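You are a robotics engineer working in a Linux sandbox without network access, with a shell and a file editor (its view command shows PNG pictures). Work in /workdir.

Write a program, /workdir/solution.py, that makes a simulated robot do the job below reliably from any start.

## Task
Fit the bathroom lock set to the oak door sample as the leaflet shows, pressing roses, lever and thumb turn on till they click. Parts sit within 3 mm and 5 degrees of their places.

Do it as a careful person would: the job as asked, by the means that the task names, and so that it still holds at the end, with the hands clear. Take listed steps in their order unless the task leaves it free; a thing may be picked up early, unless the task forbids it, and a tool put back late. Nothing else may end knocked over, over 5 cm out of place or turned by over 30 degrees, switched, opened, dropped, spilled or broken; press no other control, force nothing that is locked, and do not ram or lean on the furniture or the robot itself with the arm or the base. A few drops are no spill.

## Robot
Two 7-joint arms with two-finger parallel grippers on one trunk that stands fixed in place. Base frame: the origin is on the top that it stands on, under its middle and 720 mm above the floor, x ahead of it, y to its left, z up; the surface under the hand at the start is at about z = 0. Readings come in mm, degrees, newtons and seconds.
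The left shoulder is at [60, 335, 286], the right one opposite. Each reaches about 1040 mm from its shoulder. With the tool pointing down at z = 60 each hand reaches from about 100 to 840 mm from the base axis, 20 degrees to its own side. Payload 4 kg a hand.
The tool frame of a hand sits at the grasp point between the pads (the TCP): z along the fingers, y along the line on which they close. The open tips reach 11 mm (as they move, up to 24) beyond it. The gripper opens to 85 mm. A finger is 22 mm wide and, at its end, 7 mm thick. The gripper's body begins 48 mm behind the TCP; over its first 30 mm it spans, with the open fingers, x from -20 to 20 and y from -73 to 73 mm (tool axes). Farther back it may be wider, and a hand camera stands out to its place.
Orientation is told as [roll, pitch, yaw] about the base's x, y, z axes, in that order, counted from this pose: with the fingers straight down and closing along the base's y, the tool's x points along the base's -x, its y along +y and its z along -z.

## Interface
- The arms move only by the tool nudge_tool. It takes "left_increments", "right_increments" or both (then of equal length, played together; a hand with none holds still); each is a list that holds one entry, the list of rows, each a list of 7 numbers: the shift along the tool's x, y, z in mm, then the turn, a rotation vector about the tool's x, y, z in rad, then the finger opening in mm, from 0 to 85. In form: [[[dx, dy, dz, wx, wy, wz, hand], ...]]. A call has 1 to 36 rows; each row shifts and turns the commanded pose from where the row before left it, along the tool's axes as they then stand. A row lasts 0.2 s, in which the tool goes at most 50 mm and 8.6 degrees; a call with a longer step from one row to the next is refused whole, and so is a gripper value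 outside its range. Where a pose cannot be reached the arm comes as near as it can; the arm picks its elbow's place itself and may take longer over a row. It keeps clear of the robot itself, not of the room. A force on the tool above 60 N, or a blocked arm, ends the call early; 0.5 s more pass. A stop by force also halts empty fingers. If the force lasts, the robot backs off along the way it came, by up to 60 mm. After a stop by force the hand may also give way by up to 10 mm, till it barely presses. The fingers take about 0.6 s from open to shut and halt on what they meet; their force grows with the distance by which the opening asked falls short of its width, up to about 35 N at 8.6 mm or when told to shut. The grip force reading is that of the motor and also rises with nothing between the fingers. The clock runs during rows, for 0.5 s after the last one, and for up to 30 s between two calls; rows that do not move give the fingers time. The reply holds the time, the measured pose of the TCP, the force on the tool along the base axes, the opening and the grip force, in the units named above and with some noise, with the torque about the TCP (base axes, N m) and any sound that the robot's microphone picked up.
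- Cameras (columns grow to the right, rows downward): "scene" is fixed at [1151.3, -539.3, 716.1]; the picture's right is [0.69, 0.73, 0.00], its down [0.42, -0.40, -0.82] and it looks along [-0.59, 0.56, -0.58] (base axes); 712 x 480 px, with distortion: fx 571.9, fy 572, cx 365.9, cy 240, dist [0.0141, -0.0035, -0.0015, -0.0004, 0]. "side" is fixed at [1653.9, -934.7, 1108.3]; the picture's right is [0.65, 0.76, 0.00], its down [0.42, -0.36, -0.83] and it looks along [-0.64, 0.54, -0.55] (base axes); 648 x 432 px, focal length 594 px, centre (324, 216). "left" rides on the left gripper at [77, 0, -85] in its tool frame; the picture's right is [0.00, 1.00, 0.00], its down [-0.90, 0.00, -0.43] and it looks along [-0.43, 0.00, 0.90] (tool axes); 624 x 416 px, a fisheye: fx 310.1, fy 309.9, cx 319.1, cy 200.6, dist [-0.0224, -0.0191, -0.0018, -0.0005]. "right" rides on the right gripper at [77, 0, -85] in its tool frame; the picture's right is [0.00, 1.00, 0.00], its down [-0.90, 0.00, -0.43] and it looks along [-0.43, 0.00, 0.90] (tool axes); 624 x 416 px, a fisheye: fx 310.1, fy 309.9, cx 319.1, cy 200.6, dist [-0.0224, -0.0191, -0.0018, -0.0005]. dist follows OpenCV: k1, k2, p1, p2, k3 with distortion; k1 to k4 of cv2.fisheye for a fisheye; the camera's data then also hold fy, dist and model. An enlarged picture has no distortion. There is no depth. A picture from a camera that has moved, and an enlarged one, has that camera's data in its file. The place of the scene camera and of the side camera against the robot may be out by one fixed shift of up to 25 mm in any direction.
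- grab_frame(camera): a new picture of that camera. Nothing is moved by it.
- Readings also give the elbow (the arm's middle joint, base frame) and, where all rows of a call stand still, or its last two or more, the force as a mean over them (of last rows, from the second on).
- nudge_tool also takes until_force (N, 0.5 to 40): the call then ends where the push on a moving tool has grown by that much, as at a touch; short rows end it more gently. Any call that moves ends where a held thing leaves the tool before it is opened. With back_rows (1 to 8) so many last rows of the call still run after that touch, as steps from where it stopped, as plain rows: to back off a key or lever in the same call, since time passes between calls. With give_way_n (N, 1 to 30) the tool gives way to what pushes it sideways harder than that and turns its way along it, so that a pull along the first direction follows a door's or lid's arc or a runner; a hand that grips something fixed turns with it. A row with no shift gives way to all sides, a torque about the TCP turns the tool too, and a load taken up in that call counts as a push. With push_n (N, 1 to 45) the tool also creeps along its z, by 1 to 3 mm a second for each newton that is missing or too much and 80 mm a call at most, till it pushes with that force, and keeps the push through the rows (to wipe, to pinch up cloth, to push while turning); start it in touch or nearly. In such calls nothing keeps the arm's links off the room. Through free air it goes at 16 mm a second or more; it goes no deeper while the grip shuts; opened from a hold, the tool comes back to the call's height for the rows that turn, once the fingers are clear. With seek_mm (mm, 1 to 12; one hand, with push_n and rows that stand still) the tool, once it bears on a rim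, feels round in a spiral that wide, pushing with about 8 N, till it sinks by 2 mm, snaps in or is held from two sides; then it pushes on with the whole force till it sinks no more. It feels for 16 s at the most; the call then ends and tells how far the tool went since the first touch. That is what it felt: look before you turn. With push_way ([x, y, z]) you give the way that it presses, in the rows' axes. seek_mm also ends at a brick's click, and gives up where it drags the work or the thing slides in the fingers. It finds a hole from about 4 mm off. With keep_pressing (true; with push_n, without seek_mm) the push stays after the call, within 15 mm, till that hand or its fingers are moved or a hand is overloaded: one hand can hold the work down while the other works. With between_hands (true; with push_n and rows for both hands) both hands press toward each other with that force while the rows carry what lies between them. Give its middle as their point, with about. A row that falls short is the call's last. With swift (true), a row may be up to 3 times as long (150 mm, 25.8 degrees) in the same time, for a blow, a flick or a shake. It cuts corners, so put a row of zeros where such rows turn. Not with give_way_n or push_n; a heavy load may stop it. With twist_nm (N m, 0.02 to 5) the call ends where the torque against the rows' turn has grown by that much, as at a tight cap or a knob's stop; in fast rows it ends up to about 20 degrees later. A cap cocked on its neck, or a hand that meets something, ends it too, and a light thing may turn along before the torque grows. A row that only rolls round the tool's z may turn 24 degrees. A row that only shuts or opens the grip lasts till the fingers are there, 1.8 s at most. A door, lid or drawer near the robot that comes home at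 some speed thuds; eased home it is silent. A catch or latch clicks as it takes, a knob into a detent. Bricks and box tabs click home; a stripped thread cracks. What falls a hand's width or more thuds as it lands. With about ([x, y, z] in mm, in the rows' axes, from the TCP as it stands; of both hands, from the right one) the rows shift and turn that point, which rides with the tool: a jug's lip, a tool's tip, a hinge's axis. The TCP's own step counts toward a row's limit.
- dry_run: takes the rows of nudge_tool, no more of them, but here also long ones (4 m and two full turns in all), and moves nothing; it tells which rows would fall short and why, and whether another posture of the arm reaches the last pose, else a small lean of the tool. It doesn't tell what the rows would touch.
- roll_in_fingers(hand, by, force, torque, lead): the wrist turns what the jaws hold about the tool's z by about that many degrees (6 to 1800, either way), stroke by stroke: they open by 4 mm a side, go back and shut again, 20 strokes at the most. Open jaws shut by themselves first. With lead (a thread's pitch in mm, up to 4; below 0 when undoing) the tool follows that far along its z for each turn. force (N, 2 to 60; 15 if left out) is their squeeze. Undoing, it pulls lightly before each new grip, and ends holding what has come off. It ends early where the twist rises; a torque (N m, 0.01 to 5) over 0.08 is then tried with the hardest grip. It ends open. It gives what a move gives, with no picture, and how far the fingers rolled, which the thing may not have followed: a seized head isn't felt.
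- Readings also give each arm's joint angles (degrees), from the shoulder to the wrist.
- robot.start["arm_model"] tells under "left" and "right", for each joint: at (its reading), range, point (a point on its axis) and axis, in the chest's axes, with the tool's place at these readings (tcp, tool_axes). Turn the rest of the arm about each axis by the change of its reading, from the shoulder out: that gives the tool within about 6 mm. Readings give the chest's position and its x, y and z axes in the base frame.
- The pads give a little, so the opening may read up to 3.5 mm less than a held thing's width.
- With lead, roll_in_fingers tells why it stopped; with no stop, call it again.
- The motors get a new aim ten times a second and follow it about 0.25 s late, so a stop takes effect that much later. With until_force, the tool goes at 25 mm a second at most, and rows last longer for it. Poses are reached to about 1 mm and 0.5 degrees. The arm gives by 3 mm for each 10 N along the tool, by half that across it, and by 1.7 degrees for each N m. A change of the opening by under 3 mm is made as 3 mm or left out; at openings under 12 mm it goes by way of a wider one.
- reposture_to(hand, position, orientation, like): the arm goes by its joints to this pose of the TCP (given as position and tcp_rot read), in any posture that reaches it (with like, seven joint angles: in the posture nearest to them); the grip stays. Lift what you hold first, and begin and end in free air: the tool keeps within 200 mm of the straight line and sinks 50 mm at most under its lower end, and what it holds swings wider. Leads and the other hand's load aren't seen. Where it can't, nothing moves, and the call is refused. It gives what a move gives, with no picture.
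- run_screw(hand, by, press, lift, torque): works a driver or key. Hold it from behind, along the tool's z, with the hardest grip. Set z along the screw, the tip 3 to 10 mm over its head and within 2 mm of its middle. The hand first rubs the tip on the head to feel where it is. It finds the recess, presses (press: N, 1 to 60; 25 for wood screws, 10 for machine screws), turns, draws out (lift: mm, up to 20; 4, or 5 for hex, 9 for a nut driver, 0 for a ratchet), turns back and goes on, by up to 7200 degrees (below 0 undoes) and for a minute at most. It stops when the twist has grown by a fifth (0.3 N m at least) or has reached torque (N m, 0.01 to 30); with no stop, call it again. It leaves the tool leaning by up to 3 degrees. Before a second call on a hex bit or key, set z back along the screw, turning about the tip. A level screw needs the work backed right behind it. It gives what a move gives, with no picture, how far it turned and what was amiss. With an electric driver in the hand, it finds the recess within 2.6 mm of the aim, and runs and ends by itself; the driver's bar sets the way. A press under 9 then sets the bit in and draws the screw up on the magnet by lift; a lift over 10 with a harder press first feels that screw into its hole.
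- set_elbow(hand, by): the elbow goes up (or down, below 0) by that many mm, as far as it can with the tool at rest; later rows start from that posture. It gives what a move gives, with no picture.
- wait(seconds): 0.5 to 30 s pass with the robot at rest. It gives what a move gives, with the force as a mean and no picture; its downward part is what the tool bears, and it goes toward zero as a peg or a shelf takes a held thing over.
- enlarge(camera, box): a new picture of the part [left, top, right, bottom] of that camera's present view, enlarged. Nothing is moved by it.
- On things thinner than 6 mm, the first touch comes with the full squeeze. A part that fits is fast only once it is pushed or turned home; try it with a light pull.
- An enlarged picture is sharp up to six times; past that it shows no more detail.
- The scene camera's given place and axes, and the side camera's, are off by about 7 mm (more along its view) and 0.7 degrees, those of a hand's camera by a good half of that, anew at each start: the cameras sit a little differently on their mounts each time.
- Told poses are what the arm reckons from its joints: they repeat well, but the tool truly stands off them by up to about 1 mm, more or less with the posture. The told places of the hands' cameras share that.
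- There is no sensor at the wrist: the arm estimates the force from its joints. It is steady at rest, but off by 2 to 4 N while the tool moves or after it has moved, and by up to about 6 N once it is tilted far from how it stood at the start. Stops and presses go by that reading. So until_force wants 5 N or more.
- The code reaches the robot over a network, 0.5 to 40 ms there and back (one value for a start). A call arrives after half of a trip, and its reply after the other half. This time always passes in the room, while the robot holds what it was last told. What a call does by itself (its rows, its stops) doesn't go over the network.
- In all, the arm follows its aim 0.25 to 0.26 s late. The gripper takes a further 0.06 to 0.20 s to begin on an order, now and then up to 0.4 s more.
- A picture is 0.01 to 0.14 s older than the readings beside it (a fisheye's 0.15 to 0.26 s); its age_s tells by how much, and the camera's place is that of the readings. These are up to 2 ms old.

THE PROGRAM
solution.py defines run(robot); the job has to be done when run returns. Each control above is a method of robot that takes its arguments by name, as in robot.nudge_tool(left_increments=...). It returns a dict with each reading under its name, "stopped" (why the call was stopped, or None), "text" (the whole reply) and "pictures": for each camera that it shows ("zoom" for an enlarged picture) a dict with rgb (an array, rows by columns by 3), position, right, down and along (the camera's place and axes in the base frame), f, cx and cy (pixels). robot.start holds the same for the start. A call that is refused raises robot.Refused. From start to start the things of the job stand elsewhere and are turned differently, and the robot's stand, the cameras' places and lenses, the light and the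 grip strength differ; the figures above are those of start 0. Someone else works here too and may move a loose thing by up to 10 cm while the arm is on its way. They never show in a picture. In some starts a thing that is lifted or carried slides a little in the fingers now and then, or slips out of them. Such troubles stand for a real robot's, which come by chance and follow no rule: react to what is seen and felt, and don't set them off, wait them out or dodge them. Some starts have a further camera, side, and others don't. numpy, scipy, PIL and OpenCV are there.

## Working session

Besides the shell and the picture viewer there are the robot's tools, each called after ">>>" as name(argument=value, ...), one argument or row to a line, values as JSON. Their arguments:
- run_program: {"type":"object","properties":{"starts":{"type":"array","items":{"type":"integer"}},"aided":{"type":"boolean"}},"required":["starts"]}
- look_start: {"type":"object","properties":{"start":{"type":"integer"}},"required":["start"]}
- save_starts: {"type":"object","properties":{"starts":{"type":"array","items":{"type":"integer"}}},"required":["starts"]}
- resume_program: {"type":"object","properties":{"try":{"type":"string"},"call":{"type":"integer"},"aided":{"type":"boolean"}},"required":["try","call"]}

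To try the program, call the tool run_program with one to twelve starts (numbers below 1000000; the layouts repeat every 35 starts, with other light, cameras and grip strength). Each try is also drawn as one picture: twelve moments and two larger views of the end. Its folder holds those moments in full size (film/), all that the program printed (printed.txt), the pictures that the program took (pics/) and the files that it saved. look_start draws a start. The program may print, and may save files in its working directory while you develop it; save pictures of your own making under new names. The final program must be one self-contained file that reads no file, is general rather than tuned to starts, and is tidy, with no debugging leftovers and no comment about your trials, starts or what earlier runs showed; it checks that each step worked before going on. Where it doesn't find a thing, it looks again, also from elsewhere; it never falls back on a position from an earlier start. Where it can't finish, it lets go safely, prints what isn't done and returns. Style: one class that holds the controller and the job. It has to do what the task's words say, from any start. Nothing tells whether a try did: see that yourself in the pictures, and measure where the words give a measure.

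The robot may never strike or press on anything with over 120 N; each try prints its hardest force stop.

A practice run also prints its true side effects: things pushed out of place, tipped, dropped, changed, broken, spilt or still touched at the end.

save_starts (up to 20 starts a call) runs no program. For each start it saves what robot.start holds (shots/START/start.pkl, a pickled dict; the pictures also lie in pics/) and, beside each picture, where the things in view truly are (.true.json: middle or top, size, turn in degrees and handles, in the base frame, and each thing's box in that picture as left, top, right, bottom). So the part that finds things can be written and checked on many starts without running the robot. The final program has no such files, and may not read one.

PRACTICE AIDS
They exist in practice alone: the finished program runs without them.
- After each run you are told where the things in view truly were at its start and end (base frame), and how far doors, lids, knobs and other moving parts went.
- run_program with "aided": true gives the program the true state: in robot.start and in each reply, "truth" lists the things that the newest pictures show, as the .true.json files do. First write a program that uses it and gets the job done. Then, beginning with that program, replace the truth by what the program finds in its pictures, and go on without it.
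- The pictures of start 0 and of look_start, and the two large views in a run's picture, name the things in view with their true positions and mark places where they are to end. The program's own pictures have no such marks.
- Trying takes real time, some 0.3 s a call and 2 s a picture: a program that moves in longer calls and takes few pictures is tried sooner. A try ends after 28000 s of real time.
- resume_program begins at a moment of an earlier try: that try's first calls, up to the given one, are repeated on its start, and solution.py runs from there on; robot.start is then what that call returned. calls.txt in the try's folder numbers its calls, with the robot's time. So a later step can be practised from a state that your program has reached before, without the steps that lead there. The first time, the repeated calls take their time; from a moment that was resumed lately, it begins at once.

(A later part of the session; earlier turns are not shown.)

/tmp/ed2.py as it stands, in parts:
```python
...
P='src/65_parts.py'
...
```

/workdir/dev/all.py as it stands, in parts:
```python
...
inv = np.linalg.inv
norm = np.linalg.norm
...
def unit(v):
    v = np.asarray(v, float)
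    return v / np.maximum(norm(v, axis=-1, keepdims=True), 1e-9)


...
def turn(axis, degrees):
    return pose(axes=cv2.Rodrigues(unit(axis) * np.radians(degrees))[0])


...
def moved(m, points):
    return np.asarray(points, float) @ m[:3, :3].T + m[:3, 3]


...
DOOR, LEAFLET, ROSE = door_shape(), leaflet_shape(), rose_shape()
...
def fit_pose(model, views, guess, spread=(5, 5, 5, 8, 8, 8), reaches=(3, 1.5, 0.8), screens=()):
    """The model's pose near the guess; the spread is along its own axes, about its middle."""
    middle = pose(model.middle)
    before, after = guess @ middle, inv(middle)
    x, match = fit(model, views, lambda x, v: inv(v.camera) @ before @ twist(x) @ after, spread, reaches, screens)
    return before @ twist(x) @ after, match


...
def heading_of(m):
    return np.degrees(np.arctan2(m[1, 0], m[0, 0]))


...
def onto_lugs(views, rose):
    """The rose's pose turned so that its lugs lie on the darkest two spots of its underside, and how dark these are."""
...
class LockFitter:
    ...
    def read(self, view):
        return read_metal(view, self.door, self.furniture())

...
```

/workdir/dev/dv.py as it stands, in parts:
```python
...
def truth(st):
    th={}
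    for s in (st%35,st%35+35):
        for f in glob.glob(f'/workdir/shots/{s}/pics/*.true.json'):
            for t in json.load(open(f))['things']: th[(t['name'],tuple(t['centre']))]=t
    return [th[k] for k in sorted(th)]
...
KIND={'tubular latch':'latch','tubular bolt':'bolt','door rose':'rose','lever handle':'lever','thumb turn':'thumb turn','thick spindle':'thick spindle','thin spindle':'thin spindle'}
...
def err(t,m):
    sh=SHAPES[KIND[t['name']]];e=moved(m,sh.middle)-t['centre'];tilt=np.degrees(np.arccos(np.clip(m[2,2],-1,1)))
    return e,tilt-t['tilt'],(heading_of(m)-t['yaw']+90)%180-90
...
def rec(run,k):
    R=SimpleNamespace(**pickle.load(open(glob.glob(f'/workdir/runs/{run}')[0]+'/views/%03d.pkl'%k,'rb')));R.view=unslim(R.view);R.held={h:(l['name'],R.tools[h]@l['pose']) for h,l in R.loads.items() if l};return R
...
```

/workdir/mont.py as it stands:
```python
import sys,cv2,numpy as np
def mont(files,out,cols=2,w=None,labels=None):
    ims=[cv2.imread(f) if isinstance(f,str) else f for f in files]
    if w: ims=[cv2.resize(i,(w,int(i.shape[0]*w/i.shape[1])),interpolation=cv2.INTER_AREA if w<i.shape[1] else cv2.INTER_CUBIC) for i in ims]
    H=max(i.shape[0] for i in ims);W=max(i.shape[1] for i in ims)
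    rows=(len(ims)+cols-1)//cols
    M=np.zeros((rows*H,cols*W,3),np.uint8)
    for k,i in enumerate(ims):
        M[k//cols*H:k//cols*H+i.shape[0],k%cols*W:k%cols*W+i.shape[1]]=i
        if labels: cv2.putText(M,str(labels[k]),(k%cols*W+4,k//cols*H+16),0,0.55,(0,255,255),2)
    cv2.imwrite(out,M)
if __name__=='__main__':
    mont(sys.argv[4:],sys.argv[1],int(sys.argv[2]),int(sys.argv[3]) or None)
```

```bash
cd /workdir; grep -v 'feel\|slide_in\|REFUSED' runs/032_start9/log.txt | cut -c1-200 | head -70; ls runs/032_start9 runs/032_start9/film; cat dev/t31.py; cat dev/show.py; cat dev/dv.py
```

```text
  35 c19  calibrate right v1-4 0.52
  66 c34  calibrate left v5-8 0.53
 100 c57  survey  v10-16 thick s[-325.   65.   46.] thin sp[-325.    0.   42.] bolt[ 25. -74.  15.] first r[ 107. -100.    9.] second [ 122. -198.    9.] latch[-373. -104.    9.] lever[316.  69.  20.]
 100 c57 get_bearings  v0-16 door [479.   50.2   0.3] -0.0 scene True leaflet True
 133 c63  locate latch v17-18 sc0.73  err [ 0.1  0.1 -0.1] tilt 4/4 yaw -0
 133 c63  plan_pick latch  left cost 1.8 lean 6 w20 open 38 fits True
 148 c71   grip left latch  gap 19.9
 150 c72  pick latch v19-19 m0.54
 153 c73     > LOST reposture_to None the latch has slipped out of the fingers
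 153 c73  !! insert left the latch has slipped out of the fingers
 223 c101  survey  v20-28 thick s[-325.   65.   46.] thin sp[-325.    0.   42.] bolt[ 25. -73.  11.] first r[ 108. -101.    9.] second [ 122. -198.    9.] latch[-254. -157.   13.] lever[317.  68.  19.
 237 c108  locate latch v29-30 sc0.76  err [-0.3  0.2 -0. ] tilt 4/4 yaw 0
 237 c108  plan_pick latch  left cost 0.4 lean 4 w20 open 38 fits True
 253 c116   grip left latch  gap 19.9
 255 c117  pick latch v31-31 m0.52
 257 c118     > LOST reposture_to thud the latch has slipped out of the fingers
 257 c118  !! insert left the latch has slipped out of the fingers
 290 c140  survey  v32-38 thick s[-325.   65.   46.] thin sp[-325.    0.   42.] bolt[ 25. -73.  11.] first r[ 108. -102.    9.] second [ 122. -198.    9.] latch[-226. -166.   25.] lever[315.  69.  19.
 327 c146  locate latch v39-40 sc0.67  err [0.1 0.1 0.3] tilt 90/90 yaw 0
 327 c146  plan_pick latch  left cost 2.0 lean 4 w16 open 34 fits False
 352 c154   grip left latch  gap 16.1
 354 c155  pick latch v41-41 m0.68
 374 c163   check_load left  sup 59/265 84/284 change [ 3.  -0.2 -0.5  0.  -0.4  0. ] gap 16.1 err [-0.2 -0.4  0.8] tilt 47/133 yaw 1
 385 c167   grip right latch  gap 19.9
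 387 c169  hand_over left v42-43 
 410 c180    check_load right  sup 170/398 198/414 change [ 0.4  0.5 -0.8  0.   0.3 -0. ] gap 19.9 err [-0.5 -0.4  0.6] tilt 0/180 yaw -0
 418 c185    check_load right  sup 172/418 167/406 change [-0.  -0.5  0.1 -0.  -0.   0. ] gap 19.9 err [-0.8 -0.   0. ] tilt 0/180 yaw -0
 425 c186   align right latch v44-47 
 430 c189  insert right v44-47 
 451 c199  push latch  left -0.1
 451 c199 fit_part latch v17-47 
 458 c205  locate bolt v48-49 sc0.84  err [-0.   0.7  0.6] tilt 4/4 yaw 0
 458 c205  plan_pick bolt  right cost 1.1 lean 4 w20 open 38 fits True
 476 c213   grip right bolt  gap 19.9
 478 c214  pick bolt v50-50 m0.55
 496 c221    check_load right  sup 176/372 178/389 change [ 0.2  0.7 -0.4  0.   0.2 -0. ] gap 19.9 err [-1.   0.3  0.2] tilt 0/1 yaw -0
 504 c226    check_load right  sup 192/372 171/392 change [ 0.1  0.  -0.2  0.   0.1  0. ] gap 19.9 err [-0.5 -0.6  0.3] tilt 0/0 yaw -0
 510 c227   align right bolt v51-54 
 515 c230  insert right v51-54 
 535 c239  push bolt  left -0.1
 535 c239 fit_part bolt v48-54 
 546 c246  locate thick spindle v55-56 sc0.00  err [-1.1  0.4  0.5] tilt 0/0 yaw 0
 546 c246  plan_pick thick spindle  right cost 0.5 lean 0 w8 open 26 fits True
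 560 c254   grip right thick spindle  gap 7.9
 562 c255  pick thick spindle v57-57 m0.42
 575 c264    check_load right  sup 121/222 96/249 change [-1.1  0.9 -1.4  0.2 -1.9 -0. ] gap 7.9 err [-0.9 -0.   0.7] tilt 2/1 yaw 90
 582 c269    check_load right  sup 103/221 95/249 change [-0.6 -0.3  0.2  0.2  0.1 -0.1] gap 7.9 err [-0.7  0.2  0.9] tilt 0/1 yaw 90
 587 c270   align right thick spindle v58-61 
 593 c273  insert right v58-61 
 613 c284  push latch  left -0.3
 625 c291  push thick spindle  left -0.6
 625 c291 fit_part thick spindle v55-61 
 637 c298  locate thin spindle v62-63 sc0.00  err [-2.4  0.5  0.9] tilt 0/0 yaw 2
 637 c298  plan_pick thin spindle  left cost 0.5 lean 0 w6 open 24 fits True
 646 c305   grip left thin spindle  gap 6.0
 648 c306  pick thin spindle v64-64 m0.37
 660 c314    check_load left  sup 100/195 113/216 change [-2.5 -0.2 -0.6 -0.2 -1.2  0. ] gap 6.0 err [-0.5 -0.2  1. ] tilt 1/1 yaw -90
 667 c319    check_load left  sup 95/194 80/215 change [ 0.2 -0.1  0.4 -0.1  0.6  0. ] gap 6.0 err [-1.   0.4  1. ] tilt 1/0 yaw -90
 672 c320   align left thin spindle v65-68 
 678 c323  insert left v65-68 
 697 c333  push bolt  left 0.4
 708 c340  push thin spindle  left -0.6
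 708 c340 fit_part thin spindle v62-68 
 721 c347  locate first rose v69-70 sc0.87  err [-0.1  0.8 -0.5] tilt 0/0 yaw -72
 721 c347  plan_pick first rose  right cost 0.3 lean 0 w52 open 70 fits True
 734 c354   grip right first rose  gap 50.9
 736 c355  pick first rose v71-71 m0.50
 742 c356     > LOST reposture_to thud the first rose has slipped out of the fingers
 742 c356  !! find_lugs right the first rose has slipped out of the fingers
 803 c384  survey  v72-80 first r[ 121. -198.   12.] lever[316.  68.  19.] thumb t[198.  53.  23.] second [  50. -109.   25.] ERR 3 4 2 1
runs/032_start9:
calls.txt
film
film.png
log.txt
pics
printed.txt
solution.py
state117.pkl
state155.pkl
state169.pkl
state199.pkl
state214.pkl
state239.pkl
state255.pkl
state291.pkl
state306.pkl
state340.pkl
state355.pkl
state428.pkl
state434.pkl
state457.pkl
state473.pkl
state486.pkl
state493.pkl
state516.pkl
state532.pkl
state545.pkl
state568.pkl
state57.pkl
state583.pkl
state596.pkl
state72.pkl
trace.pkl
views

runs/032_start9/film:
00_0s.png
01_50s.png
02_77s.png
03_141s.png
04_229s.png
05_290s.png
06_430s.png
07_530s.png
08_732s.png
09_1024s.png
10_1140s.png
11_1287s.png
exec(open('/workdir/dev/dv.py').read())
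import glob,re
for d in sorted(glob.glob('runs/0[23]*_start*')):
    try: L=open(d+'/log.txt').read()
    except: continue
    if sys.argv[1:] and not any(a in d for a in sys.argv[1:]): continue
    for m in re.finditer(r'find_lugs (\w+) v(\d+)-(\d+) .*tilt (\d+)/(\d+) yaw (\S+)',L):
        try: R=rec(d[5:],int(m[3]))
        except Exception as e: continue
        name,P=R.held[m[1]]
        v=R.view
        part=fit_pose(ROSE,[v],P,(2,2,2,1,1,.01))[0]
        rough,dark=onto_lugs([v],part);v.slack=.1
        lugs,match=max((fit_pose(ROSE.lugs,[v],rough@turn(Z,a),(1,1,1,.3,.3,4),(2,1.2,.7,.5)) for a in range(-12,13,4)),key=itemgetter(1))
        eye=moved(inv(part),v.camera[:3,3])
        print(d[5:],m[3],'tilt',m[5],'yawerr',m[6],'sight %.0f dark %.2f match %.2f d %.1f'%(np.degrees(np.arcsin(-unit(eye)[2])),dark,match,heading_of(inv(rough)@lugs)))
# show.py SIZE COLS [-o] run:k,k,k ...   (-o: overlay held part and known parts)
exec(open('/workdir/dev/dv.py').read())
size,cols=map(int,sys.argv[1:3]);ims=[]
for a in sys.argv[3:]:
    if a=='-o': continue
    run,ks=a.split(':')
    for k in ks.split(','):
        R=rec(run.replace('_','_start'),int(k));v=R.view;items=[(shape_of(n),m) for n,m in {**R.parts,**dict(R.held.values())}.items()] if '-o' in sys.argv else []
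        s=size/max(v.rgb.shape[:2]);w=SimpleNamespace(**vars(v));w.rgb=cv2.resize(v.rgb,None,fx=s,fy=s,interpolation=cv2.INTER_AREA);w.f=v.f*s;w.centre=(v.centre+.5)*s-.5
        ims.append(label(draw(w,items),run+':'+k))
grid(ims,cols)
import json,glob,sys,time,pickle,os
sys.path.insert(0,'/workdir')
exec(compile(''.join(open(_f).read() for _f in sorted(glob.glob('/workdir/src/*.py'))),'/workdir/dev/all.py','exec'));open('/workdir/dev/all.py','w').write(''.join(open(_f).read() for _f in sorted(glob.glob('/workdir/src/*.py'))))
from mont import mont
np.set_printoptions(suppress=True,precision=2,linewidth=200)
def load(f,fix=np.eye(4)):
    c=json.load(open(f.replace('.png','.json')));c['rgb']=cv2.imread(f)[...,::-1].copy()
    v=as_view(c,told_camera(c)@fix);v.name=f;return v
def draw(v,items,scale=1,crop=False):
    im=cv2.resize(v.rgb[...,::-1].copy(),None,fx=scale,fy=scale,interpolation=cv2.INTER_CUBIC)
    for model,M,*col in items:
        tc=inv(v.camera)@M
        p,t,_=visible_edges(model,inv(tc)[:3,3],placed(inv(M),v.screens))
        for u in pixels(v,moved(tc,p)):
            if np.abs(u).max()<3000: cv2.circle(im,tuple((((u+.5)*scale-.5)*16).astype(int)),14,col[0] if col else (0,255,0),-1,cv2.LINE_AA,4)
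    return im
def mk(solids,edges,**k):
    return SimpleNamespace(solids=solids,edges=np.concatenate(edges),middle=np.zeros(3),**k)
def dimfit(make,d0,views,place,spread,reaches=(3,1.5,1,.8,.6),dsig=1.5):
    "make(dims)->model; alternates edge search with a joint solve for dims and x"
    names=list(d0);d=np.array([d0[n] for n in names],float);x=np.zeros(len(spread));nx=len(x);nd=len(d)
    sl=np.zeros(2*len(views))
    for reach in reaches:
      for rep in range(2):
        model=make(SimpleNamespace(**dict(zip(names,d))))
        P=lambda x,sl,k: shift(*sl[2*k:2*k+2])@place(x,views[k])
        prior=np.r_[spread,[dsig]*nd,[v.slack for v in views for _ in 'xy']]**-2.0
        N=np.diag(prior);g=prior*np.r_[x,d-np.array(list(d0.values())),sl];sc=[]
        alts=[]
        for j in range(nd):
            dd=d.copy();dd[j]+=1e-4;alts.append(make(SimpleNamespace(**dict(zip(names,dd)))).edges)
        for k,v in enumerate(views):
            m=P(x,sl,k);e=find_edges(model,v,m,reach)
            if e is None: continue
            rows=(e.planes[:,:,None]*np.c_[e.points,np.ones(len(e.points))][:,None]).reshape(-1,12)
            misses=(rows@m[:3].ravel())[:,None]+e.offsets;soft=max(reach*(.5,.3)[rep],.9*e.pixel)
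            votes=e.strength/(1+(misses/soft)**2)**2;b=votes.argmax(1);i=np.arange(len(b));miss,vote=misses[i,b],votes[i,b]
            J=np.zeros((len(b),len(prior)))
            for j in range(nx): J[:,j]=rows@(P(x+1e-3*np.eye(nx)[j],sl,k)-m)[:3].ravel()/1e-3
            E=model.edges[e.index];side=(e.points-E[:,:3])/np.maximum(E[:,12:],1e-9)
            for j in range(nd):
                if len(alts[j])!=len(model.edges): continue
                D=(alts[j][e.index]-E)/1e-4;J[:,nx+j]=(e.planes*((D[:,:3]+side*D[:,12:])@m[:3,:3].T)).sum(1)
            J[:,nx+nd+2*k:nx+nd+2*k+2]=e.planes[:,:2]
            W=J.T*vote/(1.5*soft)**2;N+=W@J;g+=W@miss;sc.append(vote.mean())
        s=np.linalg.solve(N,g);x-=s[:nx];d-=s[nx:nx+nd];sl-=s[nx+nd:]
    sd=np.sqrt(np.diag(inv(N)))
    print('x',x,'match',np.round(sc,2),'slack',sl)
    print('  '.join('%s=%.2f(%.2f)'%(n,a,b) for n,a,b in zip(names,d,sd[nx:])))
    return x,make(SimpleNamespace(**dict(zip(names,d)))),[P(x,sl,k) for k in range(len(views))]
def truth(st):
    th={}
    for s in (st%35,st%35+35):
        for f in glob.glob(f'/workdir/shots/{s}/pics/*.true.json'):
            for t in json.load(open(f))['things']: th[(t['name'],tuple(t['centre']))]=t
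    return [th[k] for k in sorted(th)]
def true_door(st):
    t=[t for t in truth(st) if t['name']=='thin spindle'][0]
    return shift(*t['centre'][:2])@turn(Z,t['yaw'])@shift(325,0)
def unslim(d):
    v=SimpleNamespace(**d);v.rgb=cv2.imdecode(d['rgb'],1);v.blurs={};v.screens=[Solid(*s) for s in d['screens']];return v
DATA={int(f.split('start')[1].split('/')[0]):f for f in sorted(glob.glob('/workdir/runs/0[12][90]_start*/data.pkl'))}
def data(st):
    D=pickle.load(open(DATA[st],'rb'))
    for k in ('cal','survey'): D[k]=[unslim(v) for v in D[k]]
    D['scene']=unslim(D['scene']);D['close']=[(t,p,[unslim(v) for v in vs]) for t,p,vs in D['close']]
    return SimpleNamespace(**D)
bgr=lambda v:v.rgb[...,::-1].copy()
KIND={'tubular latch':'latch','tubular bolt':'bolt','door rose':'rose','lever handle':'lever','thumb turn':'thumb turn','thick spindle':'thick spindle','thin spindle':'thin spindle'}
def furn(D): return placed(D.door,FIXTURES+LADDER)+placed(D.leaflet,LEAFLET.solids)+MAST+[BEHIND]
def err(t,m):
    sh=SHAPES[KIND[t['name']]];e=moved(m,sh.middle)-t['centre'];tilt=np.degrees(np.arccos(np.clip(m[2,2],-1,1)))
    return e,tilt-t['tilt'],(heading_of(m)-t['yaw']+90)%180-90
def crop(v,items,p,r=75,size=200):
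    c=project(v,np.array(p,float));h=r*v.f/norm(p-v.camera[:3,3]);k=size/(2*h)
    w=SimpleNamespace(**vars(v));w.rgb=cv2.warpAffine(v.rgb,np.array([[k,0,size/2-k*c[0]],[0,k,size/2-k*c[1]]]),(size,size),flags=cv2.INTER_CUBIC);w.f=v.f*k;w.centre=(v.centre-c)*k+size/2
    return draw(w,items)
def rec(run,k):
    R=SimpleNamespace(**pickle.load(open(glob.glob(f'/workdir/runs/{run}')[0]+'/views/%03d.pkl'%k,'rb')));R.view=unslim(R.view);R.held={h:(l['name'],R.tools[h]@l['pose']) for h,l in R.loads.items() if l};return R
def grid(ims,cols,out='v/a.png',size=None):
    if size: ims=[cv2.resize(i,(size,int(size*i.shape[0]/i.shape[1])),interpolation=cv2.INTER_AREA) for i in ims]
    H,W=max(i.shape[0] for i in ims),max(i.shape[1] for i in ims);o=np.zeros((H*-(-len(ims)//cols),W*cols,3),np.uint8)
    for k,i in enumerate(ims): o[k//cols*H:k//cols*H+i.shape[0],k%cols*W:k%cols*W+i.shape[1]]=i
    cv2.imwrite('/workdir/'+out,o)
def label(im,t): return cv2.putText(im,str(t),(4,18),0,.55,(255,255,0),2)
def fitter(R):
    s=LockFitter.__new__(LockFitter);s.door,s.leaflet,s.parts,s.fitted=R.door,R.leaflet,dict(R.parts),list(R.fitted)
    s.loads={h:(SimpleNamespace(**l) if l else None) for h,l in R.loads.items()};s.tool=lambda h:R.tools[h];s.random=np.random.default_rng(0)
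    return s
def votes(v,model,m,screens=(),size=500,reach=.7):
    e=find_edges(model,v,inv(v.camera)@m,reach,screens);k=size/max(v.rgb.shape[:2]);im=cv2.resize(bgr(v),None,fx=k,fy=k,interpolation=cv2.INTER_AREA)
    if e is None: return im
    soft=np.maximum(.22*reach,e.blur);w=(e.strength/(1+(e.offsets/soft)**2)**2).max(1)
    for u,a in zip(project(v,moved(m,e.points)),w): cv2.circle(im,tuple((((u+.5)*k-.5)*16).astype(int)),16,(0,int(min(255,a*500)),int(max(0,255-a*500))),-1,cv2.LINE_AA,4)
    return label(im,'%.2f'%w.mean())
```

```bash
cd /workdir; export OMP_NUM_THREADS=1 OPENBLAS_NUM_THREADS=1; python3 dev/show.py 420 3 032_9:17,18,39,44,45,47; ls runs/004_start0/pics | head -50; cat shots/0/pics/000_scene.true.json | head -c 2500
```

```text
{"time_s": 0.0, "things": [{"name": "tubular latch", "centre": [304.0, -29.0, 11.0], "size": [57.0, 84.0, 25.0], "yaw": 103.0, "tilt": 4, "foot_top_z": [-5.0, 26.0], "box": [249, 235, 287, 261]}, {"name": "thick spindle", "centre": [105.0, 115.0, 46.0], "size": [8.0, 8.0, 80.0], "yaw": 0.0, "tilt": 0, "foot_top_z": [6.0, 86.0], "box": [263, 158, 269, 183]}, {"name": "tubular bolt", "centre": [168.0, -47.0, 10.0], "size": [44.0, 75.0, 25.0], "yaw": 21.0, "tilt": 4, "foot_top_z": [-5.0, 25.0], "box": [205, 212, 239, 237]}, {"name": "thin spindle", "centre": [105.0, 50.0, 42.0], "size": [6.0, 6.0, 72.0], "yaw": 0.0, "tilt": 0, "foot_top_z": [6.0, 78.0], "box": [240, 171, 246, 192]}, {"name": "door rose", "centre": [780.0, -72.0, 9.0], "size": [52.0, 52.0, 18.0], "yaw": 76.0, "tilt": 0, "foot_top_z": [0.0, 18.0], "box": [406, 371, 440, 401]}, {"name": "door rose", "centre": [635.0, 165.0, 10.0], "size": [52.0, 52.0, 18.0], "yaw": -174.0, "tilt": 23, "foot_top_z": [-9.0, 29.0], "box": [436, 267, 463, 284]}, {"name": "lever handle",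 "centre": [724.0, 96.0, 24.0], "size": [21.0, 126.0, 50.0], "yaw": 8.0, "tilt": 93, "foot_top_z": [12.0, 36.0], "box": [448, 285, 490, 339]}, {"name": "thumb turn", "centre": [488.0, -36.0, 10.0], "size": [23.0, 36.0, 33.0], "yaw": 153.0, "tilt": 112, "foot_top_z": [-6.0, 27.0], "box": [310, 283, 330, 296]}]}ls: cannot access 'runs/004_start0/pics': No such file or directory
```

View /workdir/v/a.png

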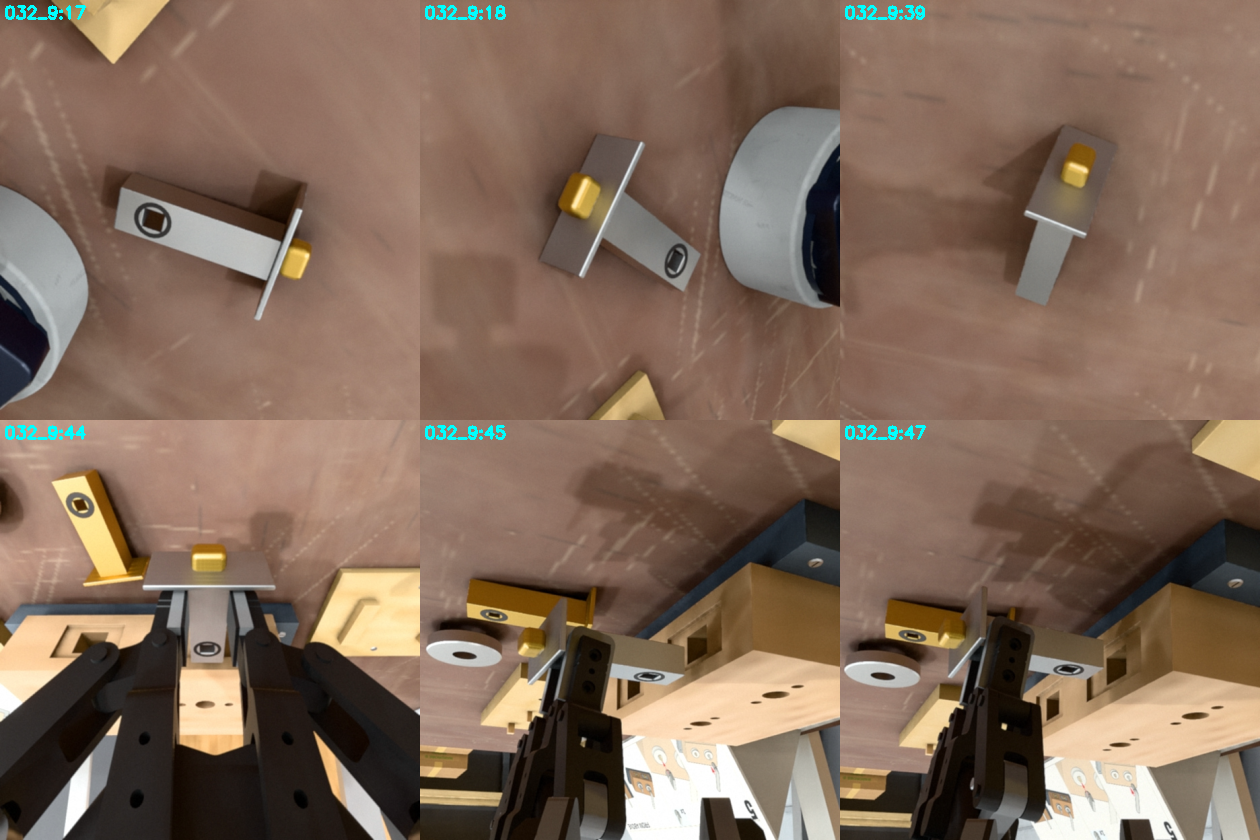

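```bash
cd /workdir; ls v | head -30; ls runs | head -12; ls runs/001_start0 runs/001_start0/pics runs/002_start0 runs/002_start0/pics 2>/dev/null | head -80
```

```text
a.png
b.png
s0.png
s1.png
s2.png
003_start0
004_start0
005_start0
006_start0
007_start0
008_start0
009_start0
010_start0
011_start0
012_start0
013_start0
014_start0
```

```bash
cd /workdir; ls runs/003_start0 runs/004_start0 runs/005_start0 | head -100; ls; cat runs/004_start0/calls.txt | head -60 | cut -c1-150
```

```text
runs/003_start0:
calls.txt
film.png
pics
printed.txt
solution.py

runs/004_start0:
calls.txt
film.png
printed.txt
solution.py

runs/005_start0:
calls.txt
film.png
printed.txt
solution.py
build.sh
dev
mont.py
pics
runs
shots
solution.py
src
src_022
src_030
start0
v
1 4.8 s nudge_tool
2 7.1 s nudge_tool
3 7.1 s enlarge
4 8.9 s nudge_tool
5 8.9 s enlarge
6 11.1 s nudge_tool
7 11.1 s enlarge
8 13.6 s nudge_tool
9 13.6 s enlarge
10 15.3 s nudge_tool
11 15.4 s enlarge
12 16.5 s nudge_tool
13 16.5 s enlarge
14 18.1 s nudge_tool
15 18.1 s enlarge
16 18.2 s enlarge
17 18.2 s enlarge
18 18.3 s grab_frame
19 19.0 s nudge_tool
20 19.8 s nudge_tool
21 20.5 s nudge_tool
22 21.2 s nudge_tool
23 23.4 s nudge_tool
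24 26.1 s nudge_tool
25 26.2 s enlarge
26 28.3 s nudge_tool
27 28.4 s enlarge
28 31.0 s nudge_tool
29 31.0 s enlarge
30 34.7 s nudge_tool
31 34.7 s enlarge
32 36.9 s nudge_tool
33 36.9 s enlarge
34 38.8 s nudge_tool
35 38.8 s enlarge
36 41.6 s nudge_tool
37 41.6 s enlarge
38 42.6 s nudge_tool
39 42.6 s enlarge
40 43.4 s nudge_tool
41 43.4 s enlarge
42 47.0 s nudge_tool
43 47.0 s enlarge
44 48.8 s nudge_tool
45 48.8 s enlarge
46 52.0 s nudge_tool
47 52.0 s enlarge
```

```bash
cd /workdir; ls runs/003_start0/pics/*.png; python3 -c "
import cv2,glob,numpy as np
fs=sorted(glob.glob('runs/003_start0/pics/*zoom*.png'))
print([(f.split('/')[-1],cv2.imread(f).shape, int(cv2.imread(f).mean())) for f in fs])"; python3 -c "
import cv2
im=cv2.imread('start0/pics/000_scene.png');print(im.shape)"
```

```text
runs/003_start0/pics/001_zoom.png
[('001_zoom.png', (481, 712, 3), 102)]
(480, 712, 3)
```

```bash
cd /workdir; export OMP_NUM_THREADS=1 OPENBLAS_NUM_THREADS=1; cat > dev/t40.py <<'E'
exec(open('/workdir/dev/dv.py').read())
for st in range(35):
    T=truth(st);seen={}
    for t in T:
        if t['name'] in KIND: seen.setdefault(KIND[t['name']],set()).add(t['tilt'])
    print(st,{k:sorted(v) for k,v in seen.items() if 'spindle' not in k})
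E
python3 dev/t40.py; for s in 12 31; do grep -v 'feel\|slide_in\|REFUSED' runs/032_start$s/log.txt | cut -c1-170 | grep -n 'lugs\|rose' | head -40; done
```

```text
0 {'rose': [0, 23], 'lever': [93], 'thumb turn': [112], 'bolt': [4], 'latch': [4]}
1 {'rose': [0], 'lever': [94], 'thumb turn': [112], 'bolt': [4], 'latch': [4]}
2 {'rose': [0], 'lever': [93], 'thumb turn': [112], 'bolt': [12], 'latch': [4]}
3 {'rose': [0], 'lever': [93], 'thumb turn': [112], 'bolt': [9], 'latch': [4]}
4 {'rose': [0], 'lever': [106], 'thumb turn': [112], 'bolt': [4], 'latch': [4]}
5 {'rose': [0], 'lever': [18], 'thumb turn': [112], 'bolt': [9], 'latch': [4]}
6 {'rose': [0], 'lever': [93], 'thumb turn': [112], 'bolt': [8], 'latch': [4]}
7 {'rose': [0], 'lever': [120], 'thumb turn': [112], 'bolt': [10], 'latch': [8]}
8 {'rose': [0], 'lever': [109], 'thumb turn': [112], 'bolt': [4], 'latch': [4]}
9 {'rose': [0], 'lever': [68], 'thumb turn': [112], 'bolt': [4], 'latch': [4]}
10 {'rose': [0], 'lever': [93], 'thumb turn': [112], 'bolt': [4], 'latch': [4]}
11 {'rose': [0, 21], 'lever': [93], 'thumb turn': [112], 'bolt': [4], 'latch': [4]}
12 {'rose': [0], 'lever': [93], 'thumb turn': [112], 'bolt': [4], 'latch': [4]}
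13 {'rose': [0], 'lever': [68], 'thumb turn': [112], 'bolt': [4], 'latch': [4]}
14 {'rose': [0], 'lever': [93], 'thumb turn': [112], 'bolt': [4], 'latch': [4]}
15 {'rose': [0], 'lever': [68], 'thumb turn': [112], 'bolt': [4], 'latch': [4]}
16 {'rose': [0], 'lever': [93], 'thumb turn': [80], 'bolt': [4], 'latch': [4]}
17 {'rose': [0], 'lever': [93], 'thumb turn': [112], 'bolt': [4], 'latch': [4]}
18 {'rose': [0, 23], 'lever': [97], 'thumb turn': [112], 'bolt': [10], 'latch': [4]}
19 {'rose': [0], 'lever': [93], 'thumb turn': [112], 'bolt': [4], 'latch': [9]}
20 {'rose': [0], 'lever': [93], 'thumb turn': [112], 'bolt': [9], 'latch': [8]}
21 {'rose': [0, 19], 'lever': [92], 'thumb turn': [112], 'bolt': [1], 'latch': [4]}
22 {'rose': [0], 'lever': [93], 'thumb turn': [112], 'bolt': [4], 'latch': [4]}
23 {'rose': [0], 'lever': [152], 'thumb turn': [112], 'bolt': [4], 'latch': [4]}
24 {'rose': [0], 'lever': [93], 'thumb turn': [84], 'bolt': [4], 'latch': [1]}
25 {'rose': [0], 'lever': [136], 'thumb turn': [112], 'bolt': [9], 'latch': [4]}
26 {'rose': [0], 'lever': [165], 'thumb turn': [112], 'bolt': [4], 'latch': [4]}
27 {'rose': [0], 'lever': [93], 'thumb turn': [112], 'bolt': [4], 'latch': [4]}
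28 {'rose': [0], 'lever': [93], 'thumb turn': [87], 'bolt': [4], 'latch': [4]}
29 {'rose': [0], 'lever': [90], 'thumb turn': [112], 'bolt': [4], 'latch': [4]}
30 {'rose': [0], 'lever': [93], 'thumb turn': [112], 'bolt': [4], 'latch': [4]}
31 {'rose': [0, 7], 'lever': [90], 'thumb turn': [112], 'bolt': [22], 'latch': [4]}
32 {'rose': [0], 'lever': [80], 'thumb turn': [112], 'bolt': [4], 'latch': [4]}
33 {'rose': [0], 'lever': [165], 'thumb turn': [112], 'bolt': [4], 'latch': [4]}
34 {'rose': [0], 'lever': [105], 'thumb turn': [90], 'bolt': [4], 'latch': [4]}
47: 463 c241  locate first rose v45-46 sc0.87  err [-0.4  1.3 -0.5] tilt 0/0 yaw -87
48: 463 c241  plan_pick first rose  right cost 2.7 lean 19 w52 open 70 fits True
49: 482 c248   grip right first rose  gap 50.4
50: 484 c249  pick first rose v47-47 m0.61
52: 496 c255  !! find_lugs right its lugs do not show
54: 516 c262  !! find_lugs right its lugs do not show
56: 535 c269  !! find_lugs right its lugs do not show
58: 559 c281  locate first rose v54-55 sc0.88  err [-0.3  0.4 -0.4] tilt 0/0 yaw 29
59: 559 c281  plan_pick first rose  right cost 0.3 lean 0 w52 open 70 fits True
60: 572 c288   grip right first rose  gap 50.4
61: 574 c289  pick first rose v56-56 m0.52
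63: 588 c298  find_lugs right v57-58 err [-0.3  0.3 -0.8] tilt 9/9 yaw 1
66: 627 c313   align right first rose v59-62 
70: 667 c332  push first rose  left -0.5
71: 667 c332 fit_part first rose v45-62 
72: 674 c338  locate second rose v63-64 sc0.85  err [-0.3  2.2 -0.4] tilt 0/0 yaw -78
73: 674 c338  plan_pick second rose  right cost 0.2 lean 0 w52 open 70 fits True
74: 688 c346   grip right second rose  gap 52.1
75: 690 c347  pick second rose v65-65 m0.49
77: 702 c354  find_lugs right v66-67 err [0.1 1.2 0.2] tilt 17/17 yaw -0
80: 744 c369   align right second rose v68-71 
84: 780 c387  push second rose  left -0.4
85: 780 c387 fit_part second rose v63-71 
54: 556 c281  locate first rose v55-56 sc0.86  err [ 0.5 -0.3  0.6] tilt 6/7 yaw -69
55: 556 c281  plan_pick first rose  right cost 1.8 lean 22 w52 open 70 fits True
56: 568 c288   grip right first rose  gap 51.6
57: 570 c289  pick first rose v57-57 m0.68
59: 583 c295  !! find_lugs right its lugs do not show
61: 602 c302  !! find_lugs right its lugs do not show
63: 620 c309  !! find_lugs right its lugs do not show
65: 647 c321  locate first rose v64-65 sc0.84  err [ 1.  -0.1  3.3] tilt 21/21 yaw 32
66: 647 c321  plan_pick first rose  right cost 0.3 lean 21 w52 open 70 fits True
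67: 659 c328   grip right first rose  gap 50.8
68: 660 c329  pick first rose v66-66 m0.61
70: 673 c338  find_lugs right v67-68 err [0.4 0.2 0.2] tilt 10/10 yaw -0
73: 709 c353   align right first rose v69-72 
77: 743 c371  push first rose  left 0.0
78: 743 c371 fit_part first rose v55-72 
79: 752 c377  locate second rose v73-74 sc0.85  err [ 0.9 -0.9 -0.4] tilt 0/0 yaw -70
80: 752 c377  plan_pick second rose  right cost 0.2 lean 0 w52 open 70 fits True
81: 766 c384   grip right second rose  gap 51.2
82: 768 c385  pick second rose v75-75 m0.62
84: 778 c392  find_lugs right v76-77 err [-0.   0.2 -0.6] tilt 8/8 yaw -0
86: 802 c401   !! align right second rose it has shifted in the fingers
89: 827 c413  find_lugs right v80-81 err [ 0.1  0.3 -0.5] tilt 2/2 yaw -0
92: 864 c428   align right second rose v82-85 
96: 904 c446  push second rose  left -0.1
97: 904 c446 fit_part second rose v73-85 
```

```bash
cd /workdir; export OMP_NUM_THREADS=1 OPENBLAS_NUM_THREADS=1; python3 dev/show.py 330 4 032_12:49,51,53,58 032_31:59,61,63,68; cat > dev/t41.py <<'E'
exec(open('/workdir/dev/dv.py').read())
for run,ks in (('032_start12',(49,51,53,58,67)),('032_start31',(59,61,63,68,77,81))):
  for k in ks:
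    R=rec(run,k);name,P=list(R.held.values())[0];v=R.view
    part,mm=fit_pose(ROSE,[v],P,(2,2,2,1,1,.01))
    rough,dark=onto_lugs([v],part);v.slack=.1
    lugs,match=max((fit_pose(ROSE.lugs,[v],rough@turn(Z,a),(1,1,1,.3,.3,4),(2,1.2,.7,.5)) for a in range(-12,13,4)),key=itemgetter(1))
    eye=moved(inv(part),v.camera[:3,3])
    ts=[t for t in v.truth if t['name']=='door rose'];t=min(ts,key=lambda t:norm(P[:3,3]-t['centre']))
    print(run,k,'sight %.0f az %.0f dark %.2f match %.2f d %.1f mm %.2f'%(np.degrees(np.arcsin(-unit(eye)[2])),np.degrees(np.arctan2(*moved(inv(rough),v.camera[:3,3])[1::-1])),dark,match,heading_of(inv(rough)@lugs),mm),err(t,lugs))
E
python3 dev/t41.py
```

```text
032_start12 49 sight 16 az 15 dark 0.00 match 0.04 d 4.4 mm 0.10 (array([1.29, 2.18, 2.02]), np.float64(-3.8567489050554533), np.float64(-85.31889730795223))
032_start12 51 sight 12 az 15 dark 0.00 match 0.12 d -7.2 mm 0.50 (array([-0.57,  0.31,  0.31]), np.float64(0.11572683934812034), np.float64(80.18328536119469))
032_start12 53 sight 12 az 15 dark 0.00 match 0.13 d 1.0 mm 0.47 (array([-0.34, -0.05, -0.3 ]), np.float64(0.3932752887208384), np.float64(-86.79843331659019))
032_start12 58 sight 30 az -13 dark 1.58 match 0.47 d 2.6 mm 0.51 (array([-0.72, -0.8 , -0.71]), np.float64(-0.3020993690968581), np.float64(0.6068332307710307))
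032_start12 67 sight 30 az 23 dark 1.56 match 0.49 d -4.1 mm 0.48 (array([-0.23, -0.01, -0.65]), np.float64(0.46252675116739894), np.float64(-0.4042140664533065))
032_start31 59 sight 16 az -0 dark 0.00 match 0.11 d 7.3 mm 0.49 (array([0.01, 0.23, 1.02]), np.float64(0.07161831668744867), np.float64(-59.54787574513071))
032_start31 61 sight 16 az 0 dark 0.00 match 0.09 d 11.5 mm 0.50 (array([-0.2 ,  1.  ,  1.39]), np.float64(0.04240548694107993), np.float64(-55.56670640964657))
032_start31 63 sight 16 az 0 dark 0.00 match 0.07 d 13.0 mm 0.50 (array([0.35, 0.34, 1.59]), np.float64(-0.3894567862197107), np.float64(-55.78635776059144))
032_start31 68 sight 31 az -39 dark 1.33 match 0.49 d 3.3 mm 0.51 (array([-0.01,  0.34,  1.01]), np.float64(-0.44892040448578463), np.float64(-0.19067227945407694))
032_start31 77 sight 31 az -8 dark 1.22 match 0.49 d 2.8 mm 0.52 (array([-0.58,  0.91,  0.45]), np.float64(0.21212830786971537), np.float64(-0.4691203687763874))
032_start31 81 sight 31 az -8 dark 1.54 match 0.51 d 2.1 mm 0.53 (array([-0.58,  1.44, -0.45]), np.float64(-0.061999116796149556), np.float64(-0.07517277734197592))
```

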